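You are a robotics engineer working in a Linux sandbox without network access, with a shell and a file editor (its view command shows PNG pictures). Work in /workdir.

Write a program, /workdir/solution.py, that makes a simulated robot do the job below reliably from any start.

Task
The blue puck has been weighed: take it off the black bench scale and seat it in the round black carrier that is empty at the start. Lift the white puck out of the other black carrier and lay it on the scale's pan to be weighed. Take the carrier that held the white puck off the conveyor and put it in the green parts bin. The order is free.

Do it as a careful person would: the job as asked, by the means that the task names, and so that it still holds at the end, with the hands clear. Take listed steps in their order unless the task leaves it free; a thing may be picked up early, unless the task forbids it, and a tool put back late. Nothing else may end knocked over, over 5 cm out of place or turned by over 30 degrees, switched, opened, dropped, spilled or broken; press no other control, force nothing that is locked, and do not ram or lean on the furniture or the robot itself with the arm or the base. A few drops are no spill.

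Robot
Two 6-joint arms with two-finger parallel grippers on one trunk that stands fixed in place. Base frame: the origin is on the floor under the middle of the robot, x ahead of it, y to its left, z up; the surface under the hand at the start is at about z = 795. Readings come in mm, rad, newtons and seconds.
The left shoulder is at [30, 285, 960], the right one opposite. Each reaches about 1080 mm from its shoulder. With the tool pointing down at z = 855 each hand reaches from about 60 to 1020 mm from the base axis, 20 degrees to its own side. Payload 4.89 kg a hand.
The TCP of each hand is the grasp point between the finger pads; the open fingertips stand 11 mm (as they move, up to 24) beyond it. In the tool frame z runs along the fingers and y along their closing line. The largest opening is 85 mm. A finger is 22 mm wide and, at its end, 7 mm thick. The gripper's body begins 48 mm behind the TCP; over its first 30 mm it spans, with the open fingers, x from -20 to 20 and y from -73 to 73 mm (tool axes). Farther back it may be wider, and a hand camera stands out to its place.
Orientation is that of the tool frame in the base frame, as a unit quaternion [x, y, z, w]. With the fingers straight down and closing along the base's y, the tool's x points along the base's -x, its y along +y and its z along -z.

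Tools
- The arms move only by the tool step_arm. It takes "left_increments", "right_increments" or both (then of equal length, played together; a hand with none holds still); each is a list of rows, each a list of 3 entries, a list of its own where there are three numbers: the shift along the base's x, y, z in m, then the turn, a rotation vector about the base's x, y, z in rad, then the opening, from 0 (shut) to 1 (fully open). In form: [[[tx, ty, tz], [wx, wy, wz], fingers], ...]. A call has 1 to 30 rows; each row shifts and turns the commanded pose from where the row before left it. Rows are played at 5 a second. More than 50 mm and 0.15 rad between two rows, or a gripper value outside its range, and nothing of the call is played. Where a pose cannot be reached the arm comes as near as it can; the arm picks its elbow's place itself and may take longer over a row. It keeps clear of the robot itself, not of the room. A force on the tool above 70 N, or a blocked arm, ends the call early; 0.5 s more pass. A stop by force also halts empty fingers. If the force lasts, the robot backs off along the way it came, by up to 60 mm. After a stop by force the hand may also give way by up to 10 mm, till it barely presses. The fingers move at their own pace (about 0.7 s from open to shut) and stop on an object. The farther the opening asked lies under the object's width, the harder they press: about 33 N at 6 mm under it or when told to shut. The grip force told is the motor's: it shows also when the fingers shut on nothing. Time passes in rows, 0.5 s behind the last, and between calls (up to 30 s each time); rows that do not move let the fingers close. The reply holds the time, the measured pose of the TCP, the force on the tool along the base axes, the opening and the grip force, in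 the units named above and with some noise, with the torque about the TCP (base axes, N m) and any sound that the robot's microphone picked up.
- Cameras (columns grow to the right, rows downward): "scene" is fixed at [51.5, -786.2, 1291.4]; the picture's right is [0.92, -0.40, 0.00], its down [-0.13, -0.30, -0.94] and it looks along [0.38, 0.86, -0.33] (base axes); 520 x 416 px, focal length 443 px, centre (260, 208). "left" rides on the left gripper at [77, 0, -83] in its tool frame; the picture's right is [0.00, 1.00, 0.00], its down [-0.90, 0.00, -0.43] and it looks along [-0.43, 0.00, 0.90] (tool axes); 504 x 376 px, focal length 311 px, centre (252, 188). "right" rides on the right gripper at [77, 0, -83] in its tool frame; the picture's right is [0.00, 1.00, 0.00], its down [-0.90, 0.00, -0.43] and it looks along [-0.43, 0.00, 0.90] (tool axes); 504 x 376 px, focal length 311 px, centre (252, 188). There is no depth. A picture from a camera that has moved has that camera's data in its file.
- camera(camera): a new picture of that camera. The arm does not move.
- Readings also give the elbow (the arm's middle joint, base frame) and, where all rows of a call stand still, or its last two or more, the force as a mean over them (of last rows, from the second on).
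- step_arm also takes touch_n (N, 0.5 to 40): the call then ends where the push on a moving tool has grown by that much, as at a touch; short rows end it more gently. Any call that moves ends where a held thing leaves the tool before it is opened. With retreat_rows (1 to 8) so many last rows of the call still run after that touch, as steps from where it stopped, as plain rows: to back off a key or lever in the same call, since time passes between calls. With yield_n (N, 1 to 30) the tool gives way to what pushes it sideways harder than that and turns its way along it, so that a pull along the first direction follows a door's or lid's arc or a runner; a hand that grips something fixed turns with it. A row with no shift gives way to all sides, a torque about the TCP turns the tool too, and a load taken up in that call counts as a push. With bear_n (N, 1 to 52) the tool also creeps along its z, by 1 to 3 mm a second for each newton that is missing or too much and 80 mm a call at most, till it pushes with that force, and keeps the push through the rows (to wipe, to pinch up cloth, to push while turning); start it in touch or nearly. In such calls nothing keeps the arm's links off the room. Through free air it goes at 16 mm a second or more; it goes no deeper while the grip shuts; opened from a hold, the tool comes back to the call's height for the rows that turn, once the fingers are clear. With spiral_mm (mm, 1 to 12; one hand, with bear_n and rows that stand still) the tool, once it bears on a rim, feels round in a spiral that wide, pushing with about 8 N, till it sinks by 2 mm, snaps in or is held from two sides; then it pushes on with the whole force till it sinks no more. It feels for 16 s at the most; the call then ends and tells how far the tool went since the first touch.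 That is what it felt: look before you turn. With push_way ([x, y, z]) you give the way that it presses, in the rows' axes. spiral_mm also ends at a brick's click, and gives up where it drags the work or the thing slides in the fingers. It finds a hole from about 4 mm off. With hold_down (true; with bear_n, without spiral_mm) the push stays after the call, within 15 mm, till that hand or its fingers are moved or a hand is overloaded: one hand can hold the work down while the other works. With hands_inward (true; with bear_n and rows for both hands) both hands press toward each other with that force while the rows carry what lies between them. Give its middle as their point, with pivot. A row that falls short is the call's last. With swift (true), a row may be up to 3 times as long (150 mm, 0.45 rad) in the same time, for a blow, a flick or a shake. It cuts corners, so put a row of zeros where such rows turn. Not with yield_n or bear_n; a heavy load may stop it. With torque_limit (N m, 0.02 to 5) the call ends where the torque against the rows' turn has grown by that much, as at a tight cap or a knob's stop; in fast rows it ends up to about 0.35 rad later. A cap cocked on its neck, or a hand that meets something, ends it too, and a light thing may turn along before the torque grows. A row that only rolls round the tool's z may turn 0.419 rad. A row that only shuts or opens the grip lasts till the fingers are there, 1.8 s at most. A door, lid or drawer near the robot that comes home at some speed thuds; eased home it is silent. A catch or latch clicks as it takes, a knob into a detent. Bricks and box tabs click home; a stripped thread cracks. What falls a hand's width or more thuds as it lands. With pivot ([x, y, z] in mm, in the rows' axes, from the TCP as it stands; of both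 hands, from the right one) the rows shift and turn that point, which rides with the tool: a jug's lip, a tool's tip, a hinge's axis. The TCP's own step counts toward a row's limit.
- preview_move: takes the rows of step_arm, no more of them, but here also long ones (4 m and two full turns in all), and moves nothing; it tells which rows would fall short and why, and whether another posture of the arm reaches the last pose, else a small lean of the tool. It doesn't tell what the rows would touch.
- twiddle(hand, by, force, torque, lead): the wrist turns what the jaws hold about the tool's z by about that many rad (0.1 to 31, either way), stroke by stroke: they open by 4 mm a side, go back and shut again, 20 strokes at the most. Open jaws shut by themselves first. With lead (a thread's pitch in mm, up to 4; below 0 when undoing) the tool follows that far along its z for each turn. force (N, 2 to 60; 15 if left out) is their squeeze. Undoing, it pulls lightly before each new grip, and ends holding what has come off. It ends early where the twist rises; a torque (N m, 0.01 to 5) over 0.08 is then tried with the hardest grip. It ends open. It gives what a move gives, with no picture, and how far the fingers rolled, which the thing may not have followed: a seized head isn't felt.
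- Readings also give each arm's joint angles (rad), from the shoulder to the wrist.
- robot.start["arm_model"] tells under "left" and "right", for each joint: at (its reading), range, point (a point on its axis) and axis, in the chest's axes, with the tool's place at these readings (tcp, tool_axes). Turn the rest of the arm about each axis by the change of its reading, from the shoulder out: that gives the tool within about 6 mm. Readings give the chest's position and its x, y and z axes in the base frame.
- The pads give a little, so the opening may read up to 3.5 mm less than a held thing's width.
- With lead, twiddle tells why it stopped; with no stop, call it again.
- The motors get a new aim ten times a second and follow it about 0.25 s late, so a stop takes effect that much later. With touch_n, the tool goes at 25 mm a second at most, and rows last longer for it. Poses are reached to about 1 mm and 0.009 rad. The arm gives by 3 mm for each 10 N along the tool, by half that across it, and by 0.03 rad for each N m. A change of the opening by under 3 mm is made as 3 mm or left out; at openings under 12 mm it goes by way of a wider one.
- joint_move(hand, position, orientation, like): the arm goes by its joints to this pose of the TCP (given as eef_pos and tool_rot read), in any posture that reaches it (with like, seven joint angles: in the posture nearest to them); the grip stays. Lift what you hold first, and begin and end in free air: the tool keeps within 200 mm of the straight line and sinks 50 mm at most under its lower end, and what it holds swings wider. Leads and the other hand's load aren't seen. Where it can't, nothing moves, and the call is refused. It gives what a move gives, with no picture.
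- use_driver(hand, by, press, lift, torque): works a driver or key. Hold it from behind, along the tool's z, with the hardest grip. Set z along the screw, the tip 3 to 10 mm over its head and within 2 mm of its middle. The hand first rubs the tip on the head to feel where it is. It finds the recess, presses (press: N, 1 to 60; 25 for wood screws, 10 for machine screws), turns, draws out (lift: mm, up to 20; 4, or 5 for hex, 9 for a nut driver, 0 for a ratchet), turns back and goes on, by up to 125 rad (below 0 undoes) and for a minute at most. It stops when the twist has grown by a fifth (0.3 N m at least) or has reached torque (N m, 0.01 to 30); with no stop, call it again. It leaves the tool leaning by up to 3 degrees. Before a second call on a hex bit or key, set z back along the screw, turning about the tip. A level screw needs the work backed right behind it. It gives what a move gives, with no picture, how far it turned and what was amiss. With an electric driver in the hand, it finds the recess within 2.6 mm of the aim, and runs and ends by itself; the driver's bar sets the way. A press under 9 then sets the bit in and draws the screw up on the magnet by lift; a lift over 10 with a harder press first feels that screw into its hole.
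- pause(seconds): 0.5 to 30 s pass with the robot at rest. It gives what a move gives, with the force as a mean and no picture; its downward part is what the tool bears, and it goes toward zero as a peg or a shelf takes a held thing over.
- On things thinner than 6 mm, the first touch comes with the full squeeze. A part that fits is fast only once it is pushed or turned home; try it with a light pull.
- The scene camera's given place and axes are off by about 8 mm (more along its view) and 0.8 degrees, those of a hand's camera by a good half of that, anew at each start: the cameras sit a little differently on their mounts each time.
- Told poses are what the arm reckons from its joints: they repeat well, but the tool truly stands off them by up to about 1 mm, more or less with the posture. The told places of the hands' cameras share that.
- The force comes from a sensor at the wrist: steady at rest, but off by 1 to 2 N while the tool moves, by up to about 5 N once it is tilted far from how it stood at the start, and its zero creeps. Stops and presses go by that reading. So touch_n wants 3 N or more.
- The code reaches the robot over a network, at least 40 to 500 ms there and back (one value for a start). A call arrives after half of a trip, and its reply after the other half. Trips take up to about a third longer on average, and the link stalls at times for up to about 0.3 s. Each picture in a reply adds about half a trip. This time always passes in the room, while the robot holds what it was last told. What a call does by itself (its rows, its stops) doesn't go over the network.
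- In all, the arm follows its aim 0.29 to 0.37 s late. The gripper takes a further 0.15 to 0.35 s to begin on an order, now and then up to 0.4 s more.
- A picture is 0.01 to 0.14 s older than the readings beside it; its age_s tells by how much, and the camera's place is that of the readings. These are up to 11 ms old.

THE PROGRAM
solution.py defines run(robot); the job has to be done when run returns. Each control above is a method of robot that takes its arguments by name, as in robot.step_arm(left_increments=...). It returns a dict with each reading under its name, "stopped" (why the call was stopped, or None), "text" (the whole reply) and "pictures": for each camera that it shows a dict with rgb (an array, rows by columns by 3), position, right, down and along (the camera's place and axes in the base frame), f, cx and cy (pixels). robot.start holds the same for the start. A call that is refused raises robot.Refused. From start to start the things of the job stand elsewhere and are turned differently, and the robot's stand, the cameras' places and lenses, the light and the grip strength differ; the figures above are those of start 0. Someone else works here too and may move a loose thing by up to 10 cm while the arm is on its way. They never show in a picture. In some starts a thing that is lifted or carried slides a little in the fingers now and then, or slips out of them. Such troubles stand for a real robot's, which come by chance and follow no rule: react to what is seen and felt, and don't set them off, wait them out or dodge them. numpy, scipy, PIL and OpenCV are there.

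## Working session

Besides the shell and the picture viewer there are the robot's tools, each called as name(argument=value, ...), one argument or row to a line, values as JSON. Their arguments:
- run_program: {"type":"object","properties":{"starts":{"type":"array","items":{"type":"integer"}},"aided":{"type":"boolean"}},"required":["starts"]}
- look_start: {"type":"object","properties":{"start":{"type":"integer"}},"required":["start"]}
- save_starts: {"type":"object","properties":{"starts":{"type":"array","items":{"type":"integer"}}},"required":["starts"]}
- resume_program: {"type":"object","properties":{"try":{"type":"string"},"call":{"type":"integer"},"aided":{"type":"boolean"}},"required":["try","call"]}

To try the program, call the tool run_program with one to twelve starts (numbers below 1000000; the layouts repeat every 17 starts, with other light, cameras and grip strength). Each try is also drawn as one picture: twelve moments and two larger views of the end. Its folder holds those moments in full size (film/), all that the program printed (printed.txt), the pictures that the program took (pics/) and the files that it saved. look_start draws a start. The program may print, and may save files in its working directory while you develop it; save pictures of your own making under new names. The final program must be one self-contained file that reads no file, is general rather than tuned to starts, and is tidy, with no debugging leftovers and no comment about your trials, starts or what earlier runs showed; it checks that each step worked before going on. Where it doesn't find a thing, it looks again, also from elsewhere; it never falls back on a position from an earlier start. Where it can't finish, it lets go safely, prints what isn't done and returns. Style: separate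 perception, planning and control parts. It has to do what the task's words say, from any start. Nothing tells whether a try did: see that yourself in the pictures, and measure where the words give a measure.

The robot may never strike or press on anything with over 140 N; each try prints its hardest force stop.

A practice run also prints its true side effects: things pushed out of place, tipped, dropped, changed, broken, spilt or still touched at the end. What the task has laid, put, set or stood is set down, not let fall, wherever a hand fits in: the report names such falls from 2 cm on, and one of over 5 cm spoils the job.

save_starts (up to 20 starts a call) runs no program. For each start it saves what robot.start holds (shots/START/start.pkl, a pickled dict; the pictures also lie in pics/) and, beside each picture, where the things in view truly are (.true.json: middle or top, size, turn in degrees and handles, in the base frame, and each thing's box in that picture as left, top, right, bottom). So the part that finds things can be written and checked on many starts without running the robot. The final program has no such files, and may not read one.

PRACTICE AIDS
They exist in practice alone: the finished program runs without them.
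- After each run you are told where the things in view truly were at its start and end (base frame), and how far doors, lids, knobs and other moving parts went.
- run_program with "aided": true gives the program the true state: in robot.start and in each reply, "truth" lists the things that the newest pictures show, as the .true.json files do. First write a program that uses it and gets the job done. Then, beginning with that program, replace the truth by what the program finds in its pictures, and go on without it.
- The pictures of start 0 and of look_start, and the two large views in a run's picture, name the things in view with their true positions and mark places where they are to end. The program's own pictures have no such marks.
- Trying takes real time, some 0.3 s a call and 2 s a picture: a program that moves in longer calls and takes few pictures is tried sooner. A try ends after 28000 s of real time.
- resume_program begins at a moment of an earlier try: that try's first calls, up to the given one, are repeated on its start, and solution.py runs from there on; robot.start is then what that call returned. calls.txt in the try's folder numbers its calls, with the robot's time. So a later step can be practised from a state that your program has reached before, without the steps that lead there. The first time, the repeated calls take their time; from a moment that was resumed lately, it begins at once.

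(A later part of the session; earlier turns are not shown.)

```bash
cd /workdir; cat src/0_head.py src/1_perception.py
```

```text
"""Seat the blue puck, lay the white puck on the scale, and bin the carrier that held it.

Lengths are in mm and angles in rad, in the robot's base frame unless a name says otherwise.
The parts are: dimensions and geometry, perception, planning, control, and the job itself.
"""
from dataclasses import dataclass, replace
from functools import cached_property, lru_cache
from itertools import combinations, islice, product
from typing import Callable

import cv2
import numpy as np
from scipy.optimize import minimize
from scipy.spatial.transform import Rotation

# ======================================================================================
# Dimensions and geometry
# ======================================================================================

TABLE_Z, BELT_Z = 795.0, 945.0
UP = np.array([0.0, 0.0, 1.0])

RECESS_DEPTH = 5.0                           # of the hollow in a carrier that takes a puck
SCALE_LENGTH, SCALE_WIDTH, SCALE_HEIGHT = 220.0, 170.0, 18.0
PAN_OFFSET, PAN_HALF_WIDTH = 18.0, 70.0      # the pan's middle lies away from the display
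DISPLAY_OFFSET, DISPLAY_SIZE = 86.0, (24.5, 60.5)
BIN_LENGTH, BIN_WIDTH, BIN_HEIGHT = 235.0, 150.0, 125.0
BIN_WALL, BIN_FLOOR, BIN_FRONT_HEIGHT = 7.0, 4.0, 65.0

# The station, as x, y and z ranges from the spot on the table under the carrier's stopping place.
CONVEYOR_PARTS = [((-110, 500), (-900, 900), (97, 150)),     # belts and frame
                  ((-118, 500), (-320, -90), (97, 150)),     # the cross belt's end
                  ((-114, 500), (68, 900), (0, 150)),        # left leg
                  ((-112, 500), (-900, -265), (0, 150)),     # right leg
                  ((-152, 0), (175, 450), (0, 130)),         # motor cover
                  ((-142, 200), (-900, -415), (0, 105)),     # control panel
                  ((50, 500), (-115, -62), (150, 198)),      # guide rail
                  ((115, 500), (-115, 900), (150, 230))]     # fittings behind the belt
TABLE_AREA = ((-530, -160), (-500, 210))     # where a disc lies well within the table's edges
BELT_FRONT, FRAME_FRONT = -80.0, -122.0      # x up to which the belt surely bears, and may overhang

FULL_OPENING = 85.0
PAD_HALF_WIDTH, PAD_THICKNESS = 11.0, 7.0
ARM_AXIS = (60.0, 420.0)                     # x and sideways distance of the upright axis of each arm
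WRIST_BACK, WRIST_INSET = 242.0, 134.0       # the wrist lies behind the TCP, inside the arm's plane
WRIST_LINKS = [((-60, 155), (-55, 55), (-55, 55)), ((45, 155), (55, 205), (-55, 55))]   # with a margin


@dataclass(frozen=True)
class Kind:
    """A sort of round thing, and the picture channel in which it stands out."""
    name: str
    radius: float
    height: float
    channel: str


BLUE_PUCK = Kind("blue puck", 38.0, 19.0, "blueness")
WHITE_PUCK = Kind("white puck", 38.0, 19.0, "brightness")
CARRIER = Kind("carrier", 50.0, 13.0, "darkness")


@dataclass(frozen=True)
class Pose:
    """A frame: its origin, and its axes as the columns of a matrix."""
    origin: np.ndarray
    axes: np.ndarray

    @property
    def yaw(self):
        return bearing(self.axes[:, 0])

    def to_outer(self, points):
        return np.asarray(points) @ self.axes.T + self.origin

    def to_inner(self, points):
        return (np.asarray(points) - self.origin) @ self.axes

    def __matmul__(self, inner):
        return Pose(self.to_outer(inner.origin), self.axes @ inner.axes)

    def inverse(self):
        return Pose(-self.origin @ self.axes, self.axes.T)

    def shifted(self, shift):
        return Pose(self.origin + shift, self.axes)

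    def advanced(self, length):
        return self.shifted(length * self.axes[:, 2])

    def at_height(self, z):
        return self.shifted(UP * (z - self.origin[2]))


@dataclass(frozen=True)
class Disc:
    """A puck or carrier.

    support is the share of its outline that a picture bore out.
    """
    kind: Kind
    centre: np.ndarray
    normal: np.ndarray
    support: float = 0.0

    @property
    def tilt(self):
        return float(np.arccos(min(1.0, abs(self.normal[2]))))

    @property
    def stands(self):
        return self.tilt > np.pi / 4

    @property
    def lowest(self):
        return (self.centre[2] - self.kind.height / 2 * np.cos(self.tilt)
                - self.kind.radius * np.sin(self.tilt))

    @property
    def top(self):
        return self.centre + self.normal * self.kind.height / 2

    @property
    def corners(self):
        return np.vstack([self.circle(self.kind.radius, side * self.kind.height / 2) for side in (-1, 1)])

    def distance(self, points):
        axial = (points - self.centre) @ self.normal
        radial = np.linalg.norm(points - self.centre - axial[..., None] * self.normal, axis=-1)
        return outside(np.stack([radial - self.kind.radius, abs(axial) - self.kind.height / 2], -1))

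    def is_near(self, other):
        return (np.linalg.norm(self.centre - other.centre) < 8
                and np.linalg.norm(self.normal - other.normal) < 0.1)

    def carried_by(self, pose):
        return replace(self, centre=pose.to_outer(self.centre), normal=pose.axes @ self.normal)

    def circle(self, radius, lift, count=72):
        """Points of a circle about the disc's axis, lift above its middle."""
        angles = np.arange(count) * 2 * np.pi / count
        flat = np.column_stack([radius * np.cos(angles), radius * np.sin(angles),
                                np.full(count, lift)])
        return flat @ turn_between(UP, self.normal).T + self.centre


@dataclass(frozen=True)
class Block:
    """A box, given by its x, y and z ranges in a frame."""
    frame: Pose
    ranges: tuple

    @property
    def corners(self):
        return self.frame.to_outer(box_corners(*self.ranges))

    def distance(self, points):
        low, high = np.transpose(self.ranges)
        inner = self.frame.to_inner(points)
        return outside(np.maximum(low - inner, inner - high))


def outside(gaps):
    """The distance to a body from the gaps along its axes; below zero inside it."""
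    return np.linalg.norm(np.maximum(gaps, 0), axis=-1) + np.minimum(gaps.max(axis=-1), 0)


def turn(vector):
    return Rotation.from_rotvec(vector).as_matrix()


def turn_vector(matrix):
    return Rotation.from_matrix(matrix).as_rotvec()


def turn_between(source, target):
    """The least turn that takes one unit vector to another."""
    axis = np.cross(source, target)
    sine = np.linalg.norm(axis)
    return np.eye(3) if sine < 1e-9 else turn(axis / sine * np.arctan2(sine, source @ target))


def unit(vectors):
    return vectors / np.maximum(np.linalg.norm(vectors, axis=-1, keepdims=True), 1e-9)


def heading(angle):
    return np.array([np.cos(angle), np.sin(angle), 0.0])


def bearing(vector):
    return float(np.arctan2(vector[1], vector[0]))


def flat_distance(a, b):
    return float(np.linalg.norm((a - b)[:2]))


def on_table(x, y, yaw):
    return Pose(np.array([x, y, TABLE_Z]), turn(UP * yaw))


def box_corners(xs, ys, zs):
    return np.array([[x, y, z] for x in xs for y in ys for z in zs], float)


def box_edges(xs, ys, zs, spacing):
    """Points along a box's edges, at most spacing apart."""
    return np.vstack([np.linspace(a, b, int(np.linalg.norm(b - a) // spacing) + 2)
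                      for a, b in combinations(box_corners(xs, ys, zs), 2) if np.sum(a != b) == 1])


def fingertip_reach(opening):
    """How far the fingertips stand beyond the TCP: they swing on 57.5 mm links."""
    return float(np.sqrt(57.5 ** 2 - (opening / 2 - 5.5) ** 2) - 33.0)


# ======================================================================================
# Perception
# ======================================================================================

def camera_pose(picture):
    axes = np.column_stack([picture["right"], picture["down"], picture["along"]])
    return Pose(np.array(picture["position"], float), Rotation.from_matrix(axes).as_matrix())


class View:
    """A hand camera's picture, with the pose of the tool and the camera's place on it."""

    def __init__(self, picture, tool, mount, opening):
        self.picture, self.tool, self.opening = picture, tool, opening
        self.camera = tool @ mount
        self.focal = picture["f"]
        self.middle = np.array([picture["cx"], picture["cy"]]) - 0.5
        self.rgb = cv2.GaussianBlur(picture["rgb"].astype(np.float32), (0, 0), 0.7)
        self.hidden = np.zeros(self.rgb.shape[:2], np.uint8)
        tip, half = fingertip_reach(opening), opening / 2
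        for side in (-1, 1):
            for xs, ys, zs in (((-12, 12), (half - 1, half + 15), (tip - 39, tip + 1)),
                               ((-19, 19), (half - 2, half + 42), (tip - 62, tip - 38))):
                self.hide(tool.to_outer(box_corners(xs, side * np.array(ys), zs)))

    @cached_property
    def brightness(self):
        return self.rgb.mean(axis=2)

    @cached_property
    def darkness(self):
        return -self.rgb[..., 1]

    @cached_property
    def balanced(self):
        """The colours with the camera's cast taken out, as judged from pale, greyish areas."""
        pixels = self.rgb[::4, ::4].reshape(-1, 3)
        low, high = pixels.min(axis=1), pixels.max(axis=1)
        grey = pixels[(low > 60) & (high < 250) & (high - low < 0.2 * high)]
        if len(grey) < 200:
            return self.rgb
        return self.rgb / np.median(grey / grey.mean(axis=1, keepdims=True), axis=0)

    @cached_property
    def blueness(self):
        return self.balanced[..., 2] - self.balanced[..., 0]

    @cached_property
    def greenness(self):
        red, green, blue = np.moveaxis(self.balanced, 2, 0)
        return (green - np.maximum(red, blue)) / (green + 15)

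    def project(self, points, camera=None):
        seen = (camera or self.camera).to_inner(points)
        return self.middle + self.focal * seen[..., :2] / np.maximum(seen[..., 2:], 5.0)

    def pixels_per_mm(self, point):
        return self.focal / np.linalg.norm(point - self.camera.origin)

    def onto_level(self, pixels, z):
        """Where the rays of these pixels meet the level plane at z."""
        slopes = (np.asarray(pixels, float) - self.middle) / self.focal
        rays = np.concatenate([slopes, np.ones_like(slopes[..., :1])], -1) @ self.camera.axes.T
        depth = (self.camera.origin[2] - z) / np.maximum(-rays[..., 2:], 0.5)
        return self.camera.origin + rays * depth

    def hide(self, points):
        """Mark what lies behind the convex body with these corners as not seen."""
        cv2.fillConvexPoly(self.hidden, cv2.convexHull(self.project(points).round().astype(np.int32)), 1)

    def hide_disc(self, disc, margin=1.5):
        radius, half = disc.kind.radius + margin, disc.kind.height / 2
        self.hide(np.vstack([disc.circle(radius, half), disc.circle(radius, -half)]))

    def frames(self, pixels):
        rows, columns = self.hidden.shape
        return np.all((pixels >= 2) & (pixels <= [columns - 3, rows - 3]), axis=-1)

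    def shows(self, pixels):
        return self.frames(pixels) & (sample(self.hidden, pixels) == 0)

    def level_at(self, channel, points):
        """The median of a channel over those of the points that are in view, or NaN."""
        pixels = self.project(points)
        values = sample(getattr(self, channel), pixels)[self.shows(pixels)]
        return float(np.median(values)) if len(values) else np.nan

    def from_above(self, channel, z, cell):
        """The channel's slopes redrawn on the level plane at z, and each cell's place."""
        rows, columns = self.hidden.shape
        corners = self.onto_level([[0, 0], [columns, 0], [0, rows], [columns, rows]], z)
        low, high = corners.min(axis=0), corners.max(axis=0)
        xs, ys = np.meshgrid(np.arange(low[0], high[0], cell), np.arange(low[1], high[1], cell))
        places = np.stack([xs, ys, np.full_like(xs, z)], axis=-1)
        pixels = self.project(places)
        blur = 0.4 * cell * self.focal / (self.camera.origin[2] - z)
        image = sample(cv2.GaussianBlur(getattr(self, channel), (0, 0), blur), pixels)
        shown = cv2.erode(self.shows(pixels).astype(np.uint8), np.ones((3, 3), np.uint8))
        return soft_slopes(image, blur=0.8) * shown[..., None], places


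def sample(image, pixels):
    grid = np.asarray(pixels, np.float32).reshape(len(pixels), -1, 2)
    values = cv2.remap(image, grid, None, cv2.INTER_LINEAR, borderMode=cv2.BORDER_REPLICATE)
    return values.reshape(np.shape(pixels)[:-1])


def soft_slopes(image, blur):
    """The image's gradient, with all clear edges brought to about the same strength."""
    image = cv2.GaussianBlur(image, (0, 0), blur)
    slopes = np.stack([cv2.Sobel(image, -1, 1, 0), cv2.Sobel(image, -1, 0, 1)], axis=-1) / 8
    return slopes / (np.linalg.norm(slopes, axis=-1, keepdims=True) + 2.0)


def edge_slopes(image, pixels, normals, reach):
    """How steeply the image falls along each normal, at half-pixel offsets within reach."""
    offsets = np.arange(-reach - 1, reach + 1.01, 0.5)
    lines = pixels[:, None] + offsets[:, None] * normals[:, None]
    sideways = normals[:, None, ::-1] * [1.5, -1.5]
    profile = sum(sample(image, lines + k * sideways) for k in (-1, 0, 1)) / 3
    return offsets[1:-1], profile[:, :-2] - profile[:, 2:]


def steepest(offsets, slopes):
    """The offset and steepness of each line's best edge; nearer edges are preferred."""
    nearness = 1 - 0.4 * (offsets / offsets[-1]) ** 2
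    peaks = (slopes[:, 1:-1] >= slopes[:, :-2]) & (slopes[:, 1:-1] >= slopes[:, 2:])
    best = np.argmax(np.where(peaks, (slopes * nearness)[:, 1:-1], 0), axis=1) + 1
    rows = np.arange(len(slopes))
    before, top, after = (slopes[rows, best + k] for k in (-1, 0, 1))
    nudge = np.clip(0.5 * (before - after) / np.minimum(before - 2 * top + after, -1e-6), -0.5, 0.5)
    return offsets[best] + 0.5 * nudge, top * peaks[rows, best - 1]


def fit_edges(image, outline, start, spread, reach):
    """Move a model's outline, by up to about reach pixels, onto the edges in an image.

    outline(values) gives the model's pixels, their outward normals and which of them are in
    view; spread says how far each value may be expected to lie from its start.
    Returns the values and the share of the outline in view that lies on an edge.
    """
    start, spread = np.asarray(start, float), np.asarray(spread, float)
    values, first = start.copy(), max(4.0, round(reach))
    for reach in (first, first, max(3.0, first // 2), 3.0, 2.0, 2.0):
        pixels, normals, shown = outline(values)
        if shown.sum() < 16:
            return values, 0.0
        moved = [outline(values + step)[0] - pixels for step in np.diag(spread * 1e-3)]
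        jacobian = np.column_stack([np.sum(m * normals, axis=1)[shown] * 1e3 for m in moved])
        offsets, steepness = steepest(*edge_slopes(image, pixels[shown], normals[shown], reach))
        clear = np.clip(steepness / max(0.5 * np.median(steepness), 2.0), 0, 1) ** 2
        step = np.zeros(len(values))
< truncated lines 370-383 >
...oject(top), view.project(bottom)]
    normals = []
    for loop in loops:
        across = unit(np.roll(loop, -1, axis=0) - np.roll(loop, 1, axis=0))[:, ::-1] * [1, -1]
        normals.append(across * np.sign(np.sum(across * (loop - loop.mean(axis=0)))))
    top_bounds = np.sum((loops[0] - loops[1]) * normals[0], axis=1) >= 0
    pixels = np.vstack(loops)
    return pixels, np.vstack(normals), np.concatenate([top_bounds, ~top_bounds]) & view.shows(pixels)


def match_outline(slopes, points, normals):
    """For each cell, how well the slopes around it fall outward across this outline."""
    size = int(np.abs(points).max()) + 2
    kernel = np.zeros((2 * size + 1, 2 * size + 1, 2), np.float32)
    cells = np.round(points).astype(int) + size
    np.add.at(kernel, (cells[:, 1], cells[:, 0]), -normals / len(points))
    return sum(cv2.filter2D(slopes[..., k], -1, kernel[..., k], borderType=cv2.BORDER_CONSTANT)
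               for k in (0, 1))


# ---- The camera's true place on the hand ----------------------------------------------

# Edges of an open finger pad, from the middle of its inner tip edge (tool axes, y outward):
# one end, the other end, and the way in which the picture gets darker.
PAD_EDGES = np.array([
    [(-10.9, 0, -33), (-10.9, 0, -6), (1, 0, 0)],
    [(-6, 0, -0.3), (6, 0, -0.3), (0, 0, -1)],
    [(11, 1.45, -35), (11, 1.45, -6), (0, -1, 0)],
    [(11, 6.6, -35), (11, 6.6, -18), (0, 1, 0)],
    [(11, 2.5, -37.8), (11, 6, -37.8), (0, 0, -1)],
    [(11, 0.5, -3.7), (11, 5, -3.7), (0, 0, -1)],
    [(8, 0, -37.7), (-8, 0, -37.7), (0, 0, -1)],
    [(7, 2.5, -37.8), (7, 6, -37.8), (-1, 0, 0)]])


def calibrate_mount(view, brightness):
    """The camera's place on the tool at which the open finger pads match their picture."""
    told = view.tool.inverse() @ view.camera
    points = np.linspace(PAD_EDGES[:, 0], PAD_EDGES[:, 1], 10, axis=1)
    points = points + [0, view.opening / 2, fingertip_reach(view.opening)]
    points, darker = (np.concatenate([part, part * [1, -1, 1]]) for part in (points, PAD_EDGES[:, 2:]))

    def mount_at(values):
        return Pose(told.origin + values[:3], turn(values[3:]) @ told.axes)

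    def outline(values):
        pixels, beside = (view.project(part, mount_at(values)) for part in (points, points + darker))
        across = unit(pixels[:, -1:] - pixels[:, :1])[..., ::-1] * [1, -1]
        normals = across * np.sign(np.sum(across * (beside - pixels), axis=-1, keepdims=True))
        return pixels.reshape(-1, 2), normals.reshape(-1, 2), view.frames(pixels).ravel()

    slopes = soft_slopes(brightness, blur=2.0)
    shifts = box_corners(*[np.arange(-18, 18.1, 1.5)] * 3)
    pixels = view.project(points.reshape(-1, 3)[::2] - shifts[:, None], told)
    normals = outline(np.zeros(6))[1][::2]
    scores = -sum(sample(slopes[..., k], pixels) * view.frames(pixels) @ normals[:, k] for k in (0, 1))
    values, _ = fit_edges(brightness, outline, [*shifts[np.argmax(scores)], 0, 0, 0],
                          [5, 5, 5, 0.002, 0.002, 0.002], reach=5)
    return mount_at(values)


# ---- Pucks and carriers ---------------------------------------------------------------

def disc_outline(view, disc, sunk=0.0):
    """The disc's outline, without the lowest part of its wall up to the height sunk."""
    radius, half = disc.kind.radius - 0.2, disc.kind.height / 2 - 0.5
    return prism_outline(view, disc.circle(radius, half), disc.circle(radius, min(sunk - half, half)))


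def fit_disc(view, guess, slack, tilt_slack=0.003, height_slack=15.0, sunk=0.0):
    """Fit a disc that lies within about slack of the guess to its outline in the picture.

    A glossy or shaded wall may blend with the ground; then the outline of the top fits better.
    """
    def disc_at(values):
        normal = turn_between(UP, guess.normal) @ turn([*values[3:], 0]) @ UP
        return replace(guess, centre=values[:3], normal=normal)

    def fit(sunk):
        values, support = fit_edges(getattr(view, guess.kind.channel),
                                    lambda values: disc_outline(view, disc_at(values), sunk),
                                    [*guess.centre, 0, 0], [15, 15, height_slack, tilt_slack, tilt_slack],
                                    slack * view.pixels_per_mm(guess.centre))
        return replace(disc_at(values), support=support)

    whole = fit(sunk)
    if whole.support > 0.93:
        return whole
    top = fit(guess.kind.height)
    return top if top.support > whole.support + 0.06 else whole


def fit_lying(view, guess, slack):
    """Fit a disc as lying level, unless it fits clearly better leaning."""
    level = fit_disc(view, replace(guess, normal=UP), slack)
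    if level.support > 0.9 and guess.tilt < 0.02:
        return level
    leaning = fit_disc(view, guess if guess.tilt > 0.02 else level, slack, tilt_slack=0.3)
    return leaning if leaning.support > level.support + 0.12 else level


def fit_on_table(view, guess, slack):
    """Fit a disc that is known to lie flat on the table."""
    centre = view.onto_level(view.project(guess.centre), TABLE_Z + guess.kind.height / 2)
    return fit_disc(view, replace(guess, centre=centre, normal=UP), slack, height_slack=0.1)


def fit_held(view, expected):
    """The disc between the fingers, which may have slid from where it is expected; or None."""
    best = fit_disc(view, expected, slack=4)
    for sink, sideways in product((5, 10, 0, 15), (0, -6, 6)):
        if best.support > 0.8:
            break
        guess = replace(expected, centre=expected.centre - sink * UP + sideways * view.tool.axes[:, 0])
        best = max(best, fit_disc(view, guess, slack=5, tilt_slack=0.15), key=lambda disc: disc.support)
    return best if best.support > 0.6 else None


def circle_guesses(view, kind, lowest, highest):
    """Places between two heights where a level circle of the kind's size shows, best first."""
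    normals = np.array([heading(a)[:2] for a in np.linspace(0, 2 * np.pi, 200, endpoint=False)])
    cell, found = kind.radius / 12, []
    camera_z = view.camera.origin[2]
    z = lowest + kind.height / 2
    while z < min(highest + kind.height, camera_z - 70):
        slopes, places = view.from_above(kind.channel, z, cell)
        score = match_outline(slopes, normals * kind.radius / cell, normals)
        peaks = (score >= cv2.dilate(score, np.ones((9, 9), np.uint8))) & (score > 0.27)
        found += zip(score[peaks], places[peaks])
        z += 0.05 * (camera_z - z)
    guesses = []
    for _, place in sorted(found, key=lambda item: -item[0]):
        ray = unit(place - view.camera.origin)
        if all(np.linalg.norm(np.cross(other - view.camera.origin, ray)) > 12 for other in guesses):
            guesses.append(place)
    return guesses[:8]


def standing_guesses(view, kind):
    """Discs on their rims on the table whose outlines show in the picture, best first."""
    slopes = soft_slopes(getattr(view, kind.channel), blur=1.5) * (view.hidden == 0)[..., None]
    shifts = box_corners(*[np.arange(-36, 37, 4)] * 2, [0])[:, :2]
    rows, columns = view.hidden.shape
    found = []
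    for middle in product(range(56, columns, 66), range(56, rows, 66)):
        centre = view.onto_level(middle, TABLE_Z + kind.radius)
        matches = []
        for yaw in np.radians(np.arange(0, 180, 15)):
            pixels, normals, shown = disc_outline(view, Disc(kind, centre, heading(yaw)))
            scores = -sum(sample(slopes[..., k], pixels + shifts[:, None]) @ (normals[:, k] * shown)
                          for k in (0, 1)) / 72
            matches.append((scores.max(), *(middle + shifts[np.argmax(scores)]), yaw))
        found.append(max(matches))
    return [Disc(kind, view.onto_level(pixel, TABLE_Z + kind.radius), heading(yaw))
            for score, *pixel, yaw in sorted(found, reverse=True)[:6] if score > 0.3]


def looks_like(view, disc):
    """Whether the disc's upper side has the colour of its kind."""
    radius, half = disc.kind.radius, disc.kind.height / 2
    if disc.kind is CARRIER:
        rim = disc.circle(radius - 4, half)
        around = view.level_at("darkness", disc.circle(radius + 12, -half))
        return view.level_at("darkness", rim) > 0.8 * around and view.level_at("greenness", rim) < 0.15
    face = np.vstack([disc.circle(radius * share, half) for share in (0.2, 0.5, 0.8)])
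    if disc.stands:
        face = np.array(sorted(disc.circle(radius, 0), key=lambda point: -point[2])[:18])
    brightness = view.level_at("brightness", face)
    blue = view.level_at("blueness", face) / (brightness + 10)
    if disc.kind is BLUE_PUCK:
        return blue > 0.4
    if disc.stands:
        pixels, normals, shown = disc_outline(view, disc)
        around = sample(view.brightness, pixels + 5 * normals)[shown]
        return abs(blue) < 0.15 and np.mean(brightness > 1.08 * around) > 0.9
    patchy = any(view.level_at("brightness", part) < 0.6 * brightness for part in np.split(face, 36))
    return abs(blue) < 0.15 and brightness > np.median(view.brightness) and not patchy


def is_convincing(view, disc, least_shown):
    share_shown = disc_outline(view, disc)[2].sum() / 72
    return disc.support > 0.72 and disc.support * share_shown > least_shown and looks_like(view, disc)


def find_discs(view, kind, lowest, highest):
    """All discs of a kind that lie between two heights in the picture, the surest first."""
    discs = []
    for place in circle_guesses(view, kind, lowest, highest):
        disc = fit_lying(view, Disc(kind, place, UP), slack=7)
        margin = 6 + 0.04 * (view.camera.origin[2] - disc.centre[2])
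        if is_convincing(view, disc, least_shown=0.45) and lowest - margin < disc.lowest < highest + margin:
            discs.append(disc)
    discs.sort(key=lambda disc: -disc.support)
    return [disc for i, disc in enumerate(discs)
            if all(flat_distance(disc.centre, other.centre) > kind.radius for other in discs[:i])]


def find_standing(view, kind):
    """All discs of a kind that stand on their rims on the table."""
    discs = [fit_disc(view, guess, slack=6, tilt_slack=0.2, height_slack=1.0)
             for guess in standing_guesses(view, kind)]
    return [disc for disc in discs if disc.stands and abs(disc.lowest - TABLE_Z) < 5
            and is_convincing(view, disc, least_shown=0.6)]


# ---- The scale ------------------------------------------------------------------------

def rectangle(length, width, count):
    """Points along a rectangle's sides, short of its corners, and their outward normals."""
    outward = np.repeat([heading(side * np.pi / 2) for side in range(4)], count, axis=0)
    along = np.cross(UP, outward) * np.tile(np.linspace(-0.8, 0.8, count), 4)[:, None]
    return (outward + along) * [length / 2, width / 2, 0], outward


def find_scale(view):
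    """The frame of a dark slab with a pale display near its -x end, or None."""
    rim, rim_normals = rectangle(SCALE_LENGTH - 1.5, SCALE_WIDTH - 1, 24)
    display, display_normals = rectangle(*DISPLAY_SIZE, 12)
    display = display - [DISPLAY_OFFSET, 0, 0]
    cell, matches = 5.0, []
    slopes, places = view.from_above("darkness", TABLE_Z + SCALE_HEIGHT, cell)
    for yaw in np.radians(np.arange(0, 360, 4)):
        axes = turn(UP * yaw)[:2]
        score = match_outline(slopes, np.vstack([rim, display]) @ axes.T / cell,
                              np.vstack([rim_normals, -display_normals]) @ axes.T)
        matches.append((score.max(), *places.reshape(-1, 3)[np.argmax(score)][:2], yaw))

    def outline(values):
        top = on_table(*values).shifted(UP * SCALE_HEIGHT)
        body = prism_outline(view, top.to_outer(rim - UP), top.to_outer(rim - 11 * UP))
        pixels, normals, shown = prism_outline(view, *[top.to_outer(display)] * 2)
        return [np.concatenate(pair) for pair in zip(body, (pixels, -normals, shown))]

    score, *start = max(matches)
    values, support = fit_edges(view.darkness, outline, start, [8, 8, 0.05],
                                8 * view.pixels_per_mm(on_table(*start).origin))
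    top = on_table(*values).shifted(UP * SCALE_HEIGHT)
    pale = view.level_at("brightness", top.to_outer(0.8 * display - [0.2 * DISPLAY_OFFSET, 0, 0]))
    dark = view.level_at("brightness", top.to_outer(0.8 * rim))
    return on_table(*values) if score > 0.5 and support > 0.5 and pale > 1.6 * dark else None


# ---- The bin --------------------------------------------------------------------------

def bin_slabs():
    """The bin's floor and walls as x, y and z ranges in its own frame; x points to the low wall."""
    x, y, top = BIN_LENGTH / 2, BIN_WIDTH / 2, BIN_HEIGHT
    return [((-x, x), (-y, y), (0, BIN_FLOOR)),
            ((-x, x), (-y, BIN_WALL - y), (0, top)), ((-x, x), (y - BIN_WALL, y), (0, top)),
            ((-x, BIN_WALL - x), (-y, y), (0, top)), ((x - BIN_WALL, x), (-y, y), (0, BIN_FRONT_HEIGHT))]


def find_bin(view, expected=None):
    """The frame in which the bin best covers the picture's large green patch, or None."""
    contours = cv2.findContours((view.greenness > 0.14).astype(np.uint8), cv2.RETR_EXTERNAL,
                                cv2.CHAIN_APPROX_NONE)[0]
    patch = max(contours, key=cv2.contourArea, default=None)
    if patch is None or cv2.contourArea(patch) < 4000:
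        return None
    seen = view.hidden == 0
    green = cv2.drawContours(np.zeros_like(view.hidden), [patch], -1, 1, -1).astype(bool) & seen
    corners = np.array([box_corners(*slab) for slab in bin_slabs()])

    def mismatch(values):
        drawn = np.zeros_like(view.hidden)
        for slab in view.project(on_table(*values).to_outer(corners)):
            cv2.fillConvexPoly(drawn, cv2.convexHull((slab * 8).astype(np.int32)), 1, shift=3)
        return np.count_nonzero((drawn.view(bool) & seen) ^ green) / green.sum()

    def settle(start, rounds):
        simplex = np.vstack([start, start + np.diag([15, 15, 0.12])])
        return minimize(mismatch, start, method="Nelder-Mead",
                        options={"initial_simplex": simplex, "maxfev": rounds})

    if expected is not None and mismatch([*expected.origin[:2], expected.yaw]) < 0.03:
        return expected
    x, y, _ = view.onto_level(patch[:, 0], TABLE_Z + 0.8 * BIN_HEIGHT).mean(axis=0)
    rough = sorted((settle(np.array([x, y, yaw]), 40) for yaw in np.arange(12) * np.pi / 6),
                   key=lambda fit: fit.fun)
    best = min((settle(fit.x, 100) for fit in rough[:3]), key=lambda fit: fit.fun)
    return on_table(*best.x) if best.fun < 0.2 else None


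def shows_black_in_bin(view, frame):
    """Whether something black, lying in whatever way, covers part of the bin's floor."""
    xs, ys = (np.arange(15 - size / 2, size / 2 - 15, 2) for size in (BIN_LENGTH, BIN_WIDTH))
    pixels = view.project(frame.to_outer(box_corners(xs, ys, [BIN_FLOOR])))
    brightness, greenness = sample(view.brightness, pixels), sample(view.greenness, pixels)
    return np.mean(view.shows(pixels) & (greenness < 0.07) & (brightness < np.median(brightness))) > 0.03
```

```bash
cd /workdir; cat src/2_room.py src/3_planning.py
```

```text
# ---- What is known of the room --------------------------------------------------------

BLUE, WHITE, SEAT, SPARE = "blue puck", "white puck", "carrier on the table", "conveyor's carrier"
SCALE, BIN = "scale", "bin"
KINDS = {BLUE: BLUE_PUCK, WHITE: WHITE_PUCK, SEAT: CARRIER, SPARE: CARRIER}


class Room:
    """Where each thing was last seen: a Disc for pucks and carriers, a frame for scale and bin."""

    def __init__(self):
        self.things = {}
        self.fallen = set()      # names of discs that slipped and have not been set down since
        self.conveyor = None

    def place_of(self, name):
        thing = self.things[name]
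        return thing.top if name in KINDS else thing.origin + UP * (60 if name == BIN else SCALE_HEIGHT)

    def spot(self, view, name):
        """Look for a thing in a picture and note it; returns whether it was found."""
        if name == SCALE:
            found = find_scale(view)
        elif name == BIN:
            found = find_bin(view, self.things.get(BIN))
        else:
            found = self.spot_disc(view, name)
        if found is not None:
            self.things[name] = found
            if name == WHITE and self.conveyor is None:
                self.note_conveyor()
        return found is not None

    def spot_disc(self, view, name):
        """The disc, sought first where it was and then all over the picture; or None."""
        refit = fit_on_table if name == SEAT else fit_lying
        if name in self.things:
            disc = refit(view, self.things[name], slack=9)
            if is_convincing(view, disc, least_shown=0.3) and self.may_be(name, disc):
                return disc
        on_bench, on_belt = (TABLE_Z, TABLE_Z + 25), (BELT_Z, BELT_Z + 12)
        levels = [on_bench, on_belt] if name in (WHITE, SPARE) else [on_bench]
        discs = [disc for level in levels for disc in find_discs(view, KINDS[name], *level)
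                 if self.may_be(name, disc)]
        if not discs and name in self.fallen and name != SPARE:
            discs = [disc for disc in find_standing(view, KINDS[name]) if self.may_be(name, disc)]
        return refit(view, max(discs, key=lambda disc: disc.support), slack=4) if discs else None

    def may_be(self, name, disc):
        """Whether the named thing could lie where this disc was seen."""
        if name == SPARE and SEAT in self.things:
            if flat_distance(disc.centre, self.things[SEAT].centre) < CARRIER.radius:
                return False
        if self.conveyor is None:
            return name != WHITE or is_on_conveyor(disc)
        if any(Block(self.conveyor, ranges).distance(disc.top) < -5 for ranges in CONVEYOR_PARTS):
            return False
        depth = self.conveyor.to_inner(disc.centre)[0]
        return depth > -140 if is_on_conveyor(disc) else depth < -40

    def note_conveyor(self):
        """The white puck starts at the conveyor's stopping place, in its carrier."""
        x, y, _ = self.things[WHITE].centre
        self.conveyor = on_table(x, y, 0.0)
        self.things[SPARE] = Disc(CARRIER, np.array([x, y, BELT_Z + CARRIER.height / 2]), UP)

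    def note_fall(self, name, disc):
        """Expect a disc that was dropped to lie on what was under it."""
        over_belt = self.conveyor is not None and self.conveyor.to_inner(disc.centre)[0] > -110
        z = (BELT_Z if over_belt else TABLE_Z) + disc.kind.height / 2
        self.things[name] = Disc(disc.kind, np.array([*disc.centre[:2], z]), UP)
        self.fallen.add(name)

    def obstacles(self, without=()):
        blocks = [Block(on_table(0, 0, 0), ((-2000, 2000), (-2000, 2000), (-100, 0)))]
        if self.conveyor is not None:
            blocks += [Block(self.conveyor, ranges) for ranges in CONVEYOR_PARTS]
        return blocks + self.loose_things(without)

    def loose_things(self, without=()):
        things = [self.things[name] for name in KINDS if name in self.things and name not in without]
        if BIN in self.things:
            things += [Block(self.things[BIN], slab) for slab in bin_slabs()]
        if SCALE in self.things:
            x, y = SCALE_LENGTH / 2, SCALE_WIDTH / 2
            things.append(Block(self.things[SCALE], ((-x, x), (-y, y), (0, SCALE_HEIGHT))))
        return things

    def depth_under_conveyor(self, points):
        """How far the points reach in under the conveyor; below zero if they stay short of it."""
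        if self.conveyor is None:
            return -np.inf
        depths = self.conveyor.to_inner(points)[:, 0] - FRAME_FRONT
        return np.max(depths, where=points[:, 2] < BELT_Z - 45, initial=-np.inf)

    def overhang(self, place):
        """How far a place at the belt's height lies out beyond the part of it that surely bears."""
        if self.conveyor is None or place[2] < BELT_Z:
            return 0.0
        return max(0.0, BELT_FRONT - self.conveyor.to_inner(place)[0])

    def table_places(self):
        return self.conveyor.to_outer(box_corners(*(np.arange(*span, 25) for span in TABLE_AREA), [0]))

    def pan_middle(self):
        return self.things[SCALE].to_outer([PAN_OFFSET, 0, SCALE_HEIGHT])

    def lies_on_pan(self, puck):
        offset = (puck.centre - self.pan_middle()) @ self.things[SCALE].axes
        return (abs(offset[:2]).max() < PAN_HALF_WIDTH - puck.kind.radius - 8 and puck.tilt < 0.08
                and abs(offset[2] - puck.kind.height / 2) < 6)

    def lies_in_bin(self, disc):
        inner = self.things[BIN].to_inner(disc.centre)
        return bool(np.all(abs(inner[:2]) < [BIN_LENGTH / 2, BIN_WIDTH / 2]) and inner[2] < BIN_FRONT_HEIGHT)


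def is_on_conveyor(disc):
    return disc.lowest > BELT_Z - 45


def is_seated(view, puck, carrier):
    """Whether the puck lies in the carrier's recess; caught on the rim it is off centre and juts up."""
    puck = fit_disc(view, puck, slack=3, tilt_slack=0.05, sunk=RECESS_DEPTH)
    view.hide_disc(puck)
    carrier = fit_on_table(view, carrier, slack=4)
    jut = puck.corners[:, 2].max() - (carrier.top[2] - RECESS_DEPTH + puck.kind.height)
    return carrier.support > 0.6 and flat_distance(puck.centre, carrier.centre) + jut < 4.5


# ======================================================================================
# Planning
# ======================================================================================

HOVER = 34.0             # height over a grasp or a setting place from which the last look is taken
ROUTE_MARGIN, END_MARGIN = 20.0, 5.0
FINGERTIP_RISE = 6.5     # fingertips end this far above a puck's foot, clear of a carrier's rim
PINCH_OPENING, PINCH_RADIUS, RIM_WIDTH = 25.0, 44.0, 12.0
FLANK_GAP = 6.0          # how far short of a carrier's flanks the open fingers come down
AMPLE_ROOM = 110.0       # around a disc's middle, for any grasp
LONGEST_DRAG = 70.0
YAWS = np.radians(np.arange(-135, 136, 15))
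LEANS = np.radians([0, 12, 22, 32, 42, -15, -30, -45])
OUTLINE_SPACING = BIN_WALL - 2.5
WRIST_OUTLINE = np.vstack([box_edges(*link, OUTLINE_SPACING) for link in WRIST_LINKS])


def tool_axes(yaw, lean=0.0):
    """Fingers down and closing level; they lean toward the heading yaw, the camera is behind."""
    return turn(UP * yaw) @ turn([0, -lean, 0]) @ np.diag([-1.0, 1.0, -1.0])


def tool_yaw(pose):
    return float(np.arctan2(-pose.axes[0, 1], pose.axes[1, 1]))


def sweep(start, goal, step=np.inf, turn_step=np.inf, least_count=1):
    """Poses along the straight way to the goal; the wrist does not turn through its far side."""
    yaws = tool_yaw(start), tool_yaw(goal)
    first, last = (turn(-UP * yaw) @ pose.axes for yaw, pose in zip(yaws, (start, goal)))
    tipping, shift = turn_vector(last @ first.T), goal.origin - start.origin
    angle = np.hypot(yaws[1] - yaws[0], np.linalg.norm(tipping))
    count = int(np.ceil(max(np.linalg.norm(shift) / step, angle / turn_step, least_count)))
    return [Pose(start.origin + share * shift,
                 turn(UP * np.interp(share, (0, 1), yaws)) @ turn(share * tipping) @ first)
            for share in np.arange(1, count + 1) / count]


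@lru_cache(maxsize=None)
def hand_points(opening):
    """Points that outline the hand, in the tool frame; all but the pads are made a little larger."""
    half, tip = opening / 2, fingertip_reach(opening)
    knuckle = max(66, half + 35)
    boxes = [((-22, 22), (-knuckle, knuckle), (-85, -45)),       # knuckles
             ((-40, 40), (-40, 40), (-142, -78)),                # body
             ((-50, 50), (-50, 50), (-200, -138)),               # wrist
             ((40, 97), (-17, 17), (-116, -78)),                 # camera
             ((-59, -35), (-24, 24), (-122, -79))]               # connector
    finger = [(PAD_HALF_WIDTH, PAD_THICKNESS, (tip - 15, tip)),
              (12, 15, (tip - 35, tip - 13)),
              (18, 32, (-45, tip - 37))]
    boxes += [((-x, x), (side * half, side * (half + thickness)), zs)
              for side in (-1, 1) for x, thickness, zs in finger]
    return np.vstack([box_edges(*box, OUTLINE_SPACING) for box in boxes])


def body_points(opening, load=None):
    """The hand's points together with those of the disc that it holds."""
    hand = hand_points(round(opening))
    return hand if load is None else np.vstack([hand, load.corners])


def wrist_points(pose, side):
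    """Points that outline the links between hand and forearm, which hang low when the hand leans."""
    origin = pose.advanced(-WRIST_BACK).origin
    reach = origin[:2] - np.multiply(ARM_AXIS, (1, side))
    outward = heading(bearing(reach) + side * np.arccos(max(-1, -WRIST_INSET / np.linalg.norm(reach))))
    backward = side * unit(np.cross(outward, pose.axes[:, 2]))
    axes = np.column_stack([backward, outward, np.cross(backward, outward)])
    return Pose(origin, axes).to_outer(WRIST_OUTLINE)


def clearances(poses, body, obstacles):
    """For each pose and obstacle, the least distance between the body and the obstacle."""
    points = np.array([pose.to_outer(body) for pose in poses])
    return np.column_stack([obstacle.distance(points).min(axis=1) for obstacle in obstacles])


def rank_poses(options, body, obstacles):
    """Of (pose, cost) options, the poses that touch nothing; cheap and roomy ones first."""
    poses, costs = zip(*options)
    gaps = clearances(poses, body, obstacles)
    costs = np.array(costs) + np.sum(np.clip(1 - gaps / 12, 0, None) ** 2, axis=1) * 4
    return [poses[i] for i in np.argsort(costs, kind="stable") if gaps[i].min() > -1.0]


class Terrain:
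    """A floor plan of how high the obstacles stand, as they are and widened by the route margins."""
    CELL, CORNER, SIZE = 2.5, np.array([-400.0, -1200.0]), 960

    def __init__(self, obstacles):
        plan = np.zeros((self.SIZE, self.SIZE), np.float32)
        for corners in sorted((thing.corners for thing in obstacles), key=lambda points: points[:, 2].max()):
            cv2.fillConvexPoly(plan, cv2.convexHull(self.cells(corners)), corners[:, 2].max())
        sizes = [2 * round(margin / self.CELL) + 1 for margin in (0, END_MARGIN, ROUTE_MARGIN)]
        self.plans = np.array([cv2.dilate(plan, cv2.getStructuringElement(cv2.MORPH_ELLIPSE, (size, size)))
                               for size in sizes])

    def cells(self, points):
        return np.round((points[..., :2] - self.CORNER) / self.CELL).astype(np.int32)

    def height(self, points, plan=0):
        cells = np.clip(self.cells(points), 0, self.SIZE - 1)
        return self.plans[plan, cells[..., 1], cells[..., 0]]

    def covers(self, points):
        return bool(np.any(self.height(points) > points[:, 2] + 1))

    def safe_heights(self, places, poses, outline):
        """For rows of places, the lowest heights at which an arm passes, outlined as at the poses.

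        Close to the first and the last pose it may pass nearer to things, since it has to be there.
        """
        offsets = np.array([outline(pose) - pose.origin for pose in poses], np.float32)
        from_ends = [np.linalg.norm((places - poses[i].origin)[..., :2], axis=-1) for i in (0, -1)]
        plans = np.where(np.minimum(*from_ends) < 30, 1, 2)
        ground = self.height(places[..., None, :] + offsets, plans[..., None])
        return np.max(ground - offsets[..., 2], axis=-1) + ROUTE_MARGIN


def plan_route(start, goal, outline, terrain):
    """Waypoints for an empty hand that rise no higher than the things on the way demand."""
    poses = [start, *sweep(start, goal, 15, 0.15)]
    z = terrain.safe_heights(np.array([pose.origin for pose in poses]), poses, outline).max()
    z = max(z, min(start.origin[2], goal.origin[2]))
    return [pose.at_height(z) for pose in (start, goal) if pose.origin[2] < z] + [goal]


def plan_carries(start, goal, outline, load, terrain, loose_things):
    """A few routes for a held disc, with one bend and as low as may be; the safest first.

    A route is the safer the less far the disc would fall from it, above all near other things.
    """
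    leg, steps = 20, np.arange(-210, 211, 30)
    poses = [start, *sweep(start, goal, least_count=2 * leg)]
    bends = poses[leg].origin + np.vstack([np.zeros(3), box_corners(steps, steps, [0])])
    places = np.hstack([np.linspace(start.origin, bends, leg, endpoint=False, axis=1),
                        np.linspace(bends, goal.origin, leg + 1, axis=1)])
    rises = np.ceil((terrain.safe_heights(places, poses, outline) - goal.origin[2] - 3) / 6) * 6
    rises[:, -1] = np.maximum(rises[:, -1], 0)
    rises[:, 0] = np.maximum(rises[:, 0], min(start.origin[2] - goal.origin[2], 0))
    rises = np.minimum(np.maximum.accumulate(rises, 1), np.maximum.accumulate(rises[:, ::-1], 1)[:, ::-1])
    routes = np.repeat(places, 2, axis=1)
    routes[:, 1:-1, 2] = goal.origin[2] + np.repeat(np.maximum(rises[:, :-1], rises[:, 1:]), 2, axis=1)

    centres = (routes[:, :-1] + routes[:, 1:]) / 2 + poses[leg].axes @ load.centre
    falls = centres[..., 2] - load.kind.height / 2 - terrain.height(centres)
    gaps = np.min([thing.distance(centres * [1, 1, 0] + UP * TABLE_Z) for thing in loose_things], axis=0)
    risks = 25 + falls + 10 * np.clip(1 - gaps / 60, 0, 1) * np.maximum(falls - 30, 0)
    costs = np.sum(risks * np.linalg.norm(np.diff(routes, axis=1), axis=-1), axis=1)

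    def corners(route):
        at_step = abs(np.diff(route[:, 2])) > 0.5
        return [Pose(route[i], poses[i // 2].axes) for i in range(1, len(route) - 1)
                if at_step[i - 1] or at_step[i] or i == 2 * leg] + [goal]

    return [corners(route) for route in routes[[*np.argsort(costs)[:2], 0]]]


def look_pose(target, distance, mount, axes):
    """The tool pose that shows the target in the upper part of the picture, clear of the fingers."""
    return Pose(target - axes @ mount.to_outer(distance * unit(np.array([0, -0.19, 1]))), axes)


def look_poses(target, distance, mount, slanting):
    """(pose, cost) options for looking at the target, from above or slanting in under something."""
    leans = [25, 12] if slanting else [0, 12, 25, -15]
    turns = product(np.radians([0, 45, -45, 90, -90]), np.radians(leans))
    return [(look_pose(target, distance, mount, tool_axes(*angles)), order)
            for order, angles in enumerate(turns)]


def side_poses(target, side, mount):
    """Poses that show the target from the left (side 1) or the right (-1), out of the other arm's way."""
    return [look_pose(target, distance, mount, tool_axes(-side * yaw, lean))
            for distance, yaw, lean in product((600, 520), (1.57, 1.1), (0.5, 0.35))]


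def puck_grasps(puck):
    """(pose, cost) options for taking a puck across its diameter.

    One that stands on its rim is taken at a slant, so that the opposite slant lays it flat.
    """
    ways = product([puck.normal], YAWS, LEANS)
    if puck.stands:
        ways = [(face, bearing(-face), -np.pi / 4) for face in (puck.normal, -puck.normal)]
    options = []
    for face, yaw, lean in ways:
        frame = Pose(puck.centre - face * puck.kind.height / 2, turn_between(UP, face))
        axes = tool_axes(yaw, lean)
        tip = heading(yaw) * 5 * np.tan(lean) + UP * (FINGERTIP_RISE + 10 * abs(np.sin(lean)))
        tcp = tip - axes[:, 2] * fingertip_reach(2 * puck.kind.radius)
        options.append((frame @ Pose(tcp, axes), abs(yaw) + 0.8 * abs(lean)))
    return options


def rim_pinches(carrier):
    """(pose, cost) options for taking a carrier by its rim, one fingertip on the recess floor."""
    frame = Pose(carrier.top - carrier.normal * RECESS_DEPTH, turn_between(UP, carrier.normal))
    options = []
    for yaw, lean, side in product(YAWS, LEANS, (1, -1)):
        axes = tool_axes(yaw, lean)
        tip = side * PINCH_RADIUS * axes[:, 1] + 9 * (UP * abs(np.sin(lean)) - heading(yaw) * np.sin(lean))
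        tcp = tip - axes[:, 2] * fingertip_reach(PINCH_OPENING)
        options.append((frame @ Pose(tcp, axes), 0.2 * abs(yaw) + 0.5 * side * axes[0, 1] + 5 * abs(lean)))
    return options


def flank_grasps(carrier):
    """(pose, cost) options for a carrier that lies upside down.

    It is wider than the open jaws, so they take it by its flanks, short of its middle.
    """
    frame = Pose(carrier.top - carrier.normal * CARRIER.height, turn_between(UP, carrier.normal))
    short = np.sqrt(CARRIER.radius ** 2 - (FULL_OPENING / 2) ** 2) + PAD_HALF_WIDTH + FLANK_GAP
    height = fingertip_reach(FULL_OPENING) + 1.5
    return [(frame @ Pose(height * UP - short * heading(yaw), tool_axes(yaw)), abs(yaw)) for yaw in YAWS]


@dataclass(frozen=True)
class Grip:
    """A way of holding a disc."""
    grasps: Callable         # where the fingers may come down
    opening: float           # of the fingers before and after the hold
    width: float             # of the part between them
    probe: float = 0.0       # how much deeper they feel for the floor under them
    advance: float = 0.0     # how far they go forward from there before they shut


ACROSS = Grip(puck_grasps, FULL_OPENING, 2 * BLUE_PUCK.radius)
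BY_RIM = Grip(rim_pinches, PINCH_OPENING, RIM_WIDTH, probe=4.0)
BY_FLANKS = Grip(flank_grasps, FULL_OPENING, FULL_OPENING, probe=5.5, advance=FLANK_GAP + 4)


def setting_pose(load, foot, yaw, tipping=(0.0, 0.0)):
    """The tool pose at which the held disc rests over foot, level but for the tipping."""
    axes = turn(UP * yaw) @ turn([*tipping, 0]) @ turn_between(tool_axes(0) @ load.normal, UP) @ tool_axes(0)
    held = load.carried_by(Pose(np.zeros(3), axes))
    return Pose(foot - [held.centre[0], held.centre[1], held.lowest], axes)


def level_settings(load, foot, present_yaw):
    """(pose, cost) options for setting the held disc down level."""
    return [(setting_pose(load, foot, yaw), abs(yaw - present_yaw) + 0.5 * abs(yaw))
            for yaw in (present_yaw, *YAWS)]


def bin_settings(load, bin_frame, present_yaw):
    """(pose, cost) options in the bin; tipping the far edge down lifts the camera over the wall."""
    yaws = (bin_frame.yaw + np.arange(4) * np.pi / 2 + np.pi) % (2 * np.pi) - np.pi
    ahead, leftward = unit((tool_axes(0) @ load.centre)[:2])
    options = []
    for yaw, along, pitch, roll in product(yaws[abs(yaws) < YAWS[-1] + 0.1], (-30, -15, 0, 15, 30),
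                                           np.radians([9, 13, 17]), np.radians([0, 4, 8])):
        foot = bin_frame.to_outer([along, 0, BIN_FLOOR]) + (4 + 4 * ahead) * heading(yaw)
        pose = setting_pose(load, foot, yaw, (-leftward * pitch, ahead * pitch + roll))
        options.append((pose, 0.1 * abs(yaw - present_yaw) + 0.1 * abs(yaw) + 3 * pitch + 4 * roll))
    return options


def room_around(places, obstacles):
    """How far places on the table, which is the first obstacle, lie from what is beside or over them."""
    return np.min([obstacle.distance(places + UP * height)
                   for obstacle, height in product(obstacles[1:], (10, 120))], axis=0)


def table_settings(load, present, places, obstacles):
    """(pose, cost) options for putting the held disc aside at one of these places on the table."""
    room = room_around(places, obstacles)
    return [(setting_pose(load, foot, 0.0), flat_distance(foot, present.origin) / 100)
            for foot in places[room > min(load.kind.radius + 25, room.max() - 1)]]


def way_out(disc, places, obstacles):
    """A short shift that slides a disc along the table toward a much roomier one of the places, or None."""
    foot = np.array([*disc.centre[:2], TABLE_Z])
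    room = np.minimum(room_around(np.linspace(foot, places, 20, axis=1), obstacles), AMPLE_ROOM)
    free = np.all(room > np.minimum(room[:, :1] - 1, disc.kind.radius + 4), axis=1)
    free &= room[:, -1] > room[:, 0] + 20
    if disc.lowest > TABLE_Z + 6 or not free.any():
        return None
    costs = np.linalg.norm(places - foot, axis=1) - 2 * room[:, -1]
    shift = places[free][np.argmin(costs[free])] - foot
    return unit(shift) * min(np.linalg.norm(shift), LONGEST_DRAG)


def top_touches(disc, shift):
    """(pose, cost) options for resting the shut fingertips on a disc in order to slide it by shift."""
    options = []
    for yaw, lean, share in product(YAWS, LEANS, (0.3, 0.5, 0.7)):
        axes = tool_axes(yaw, lean)
        lowest_corner = axes @ [PAD_HALF_WIDTH * np.sign(lean), 0, fingertip_reach(0)]
        tcp = disc.top + share * disc.kind.radius * unit(shift) - lowest_corner
        options.append((Pose(tcp, axes), abs(yaw) + abs(lean) + share))
    return options
```

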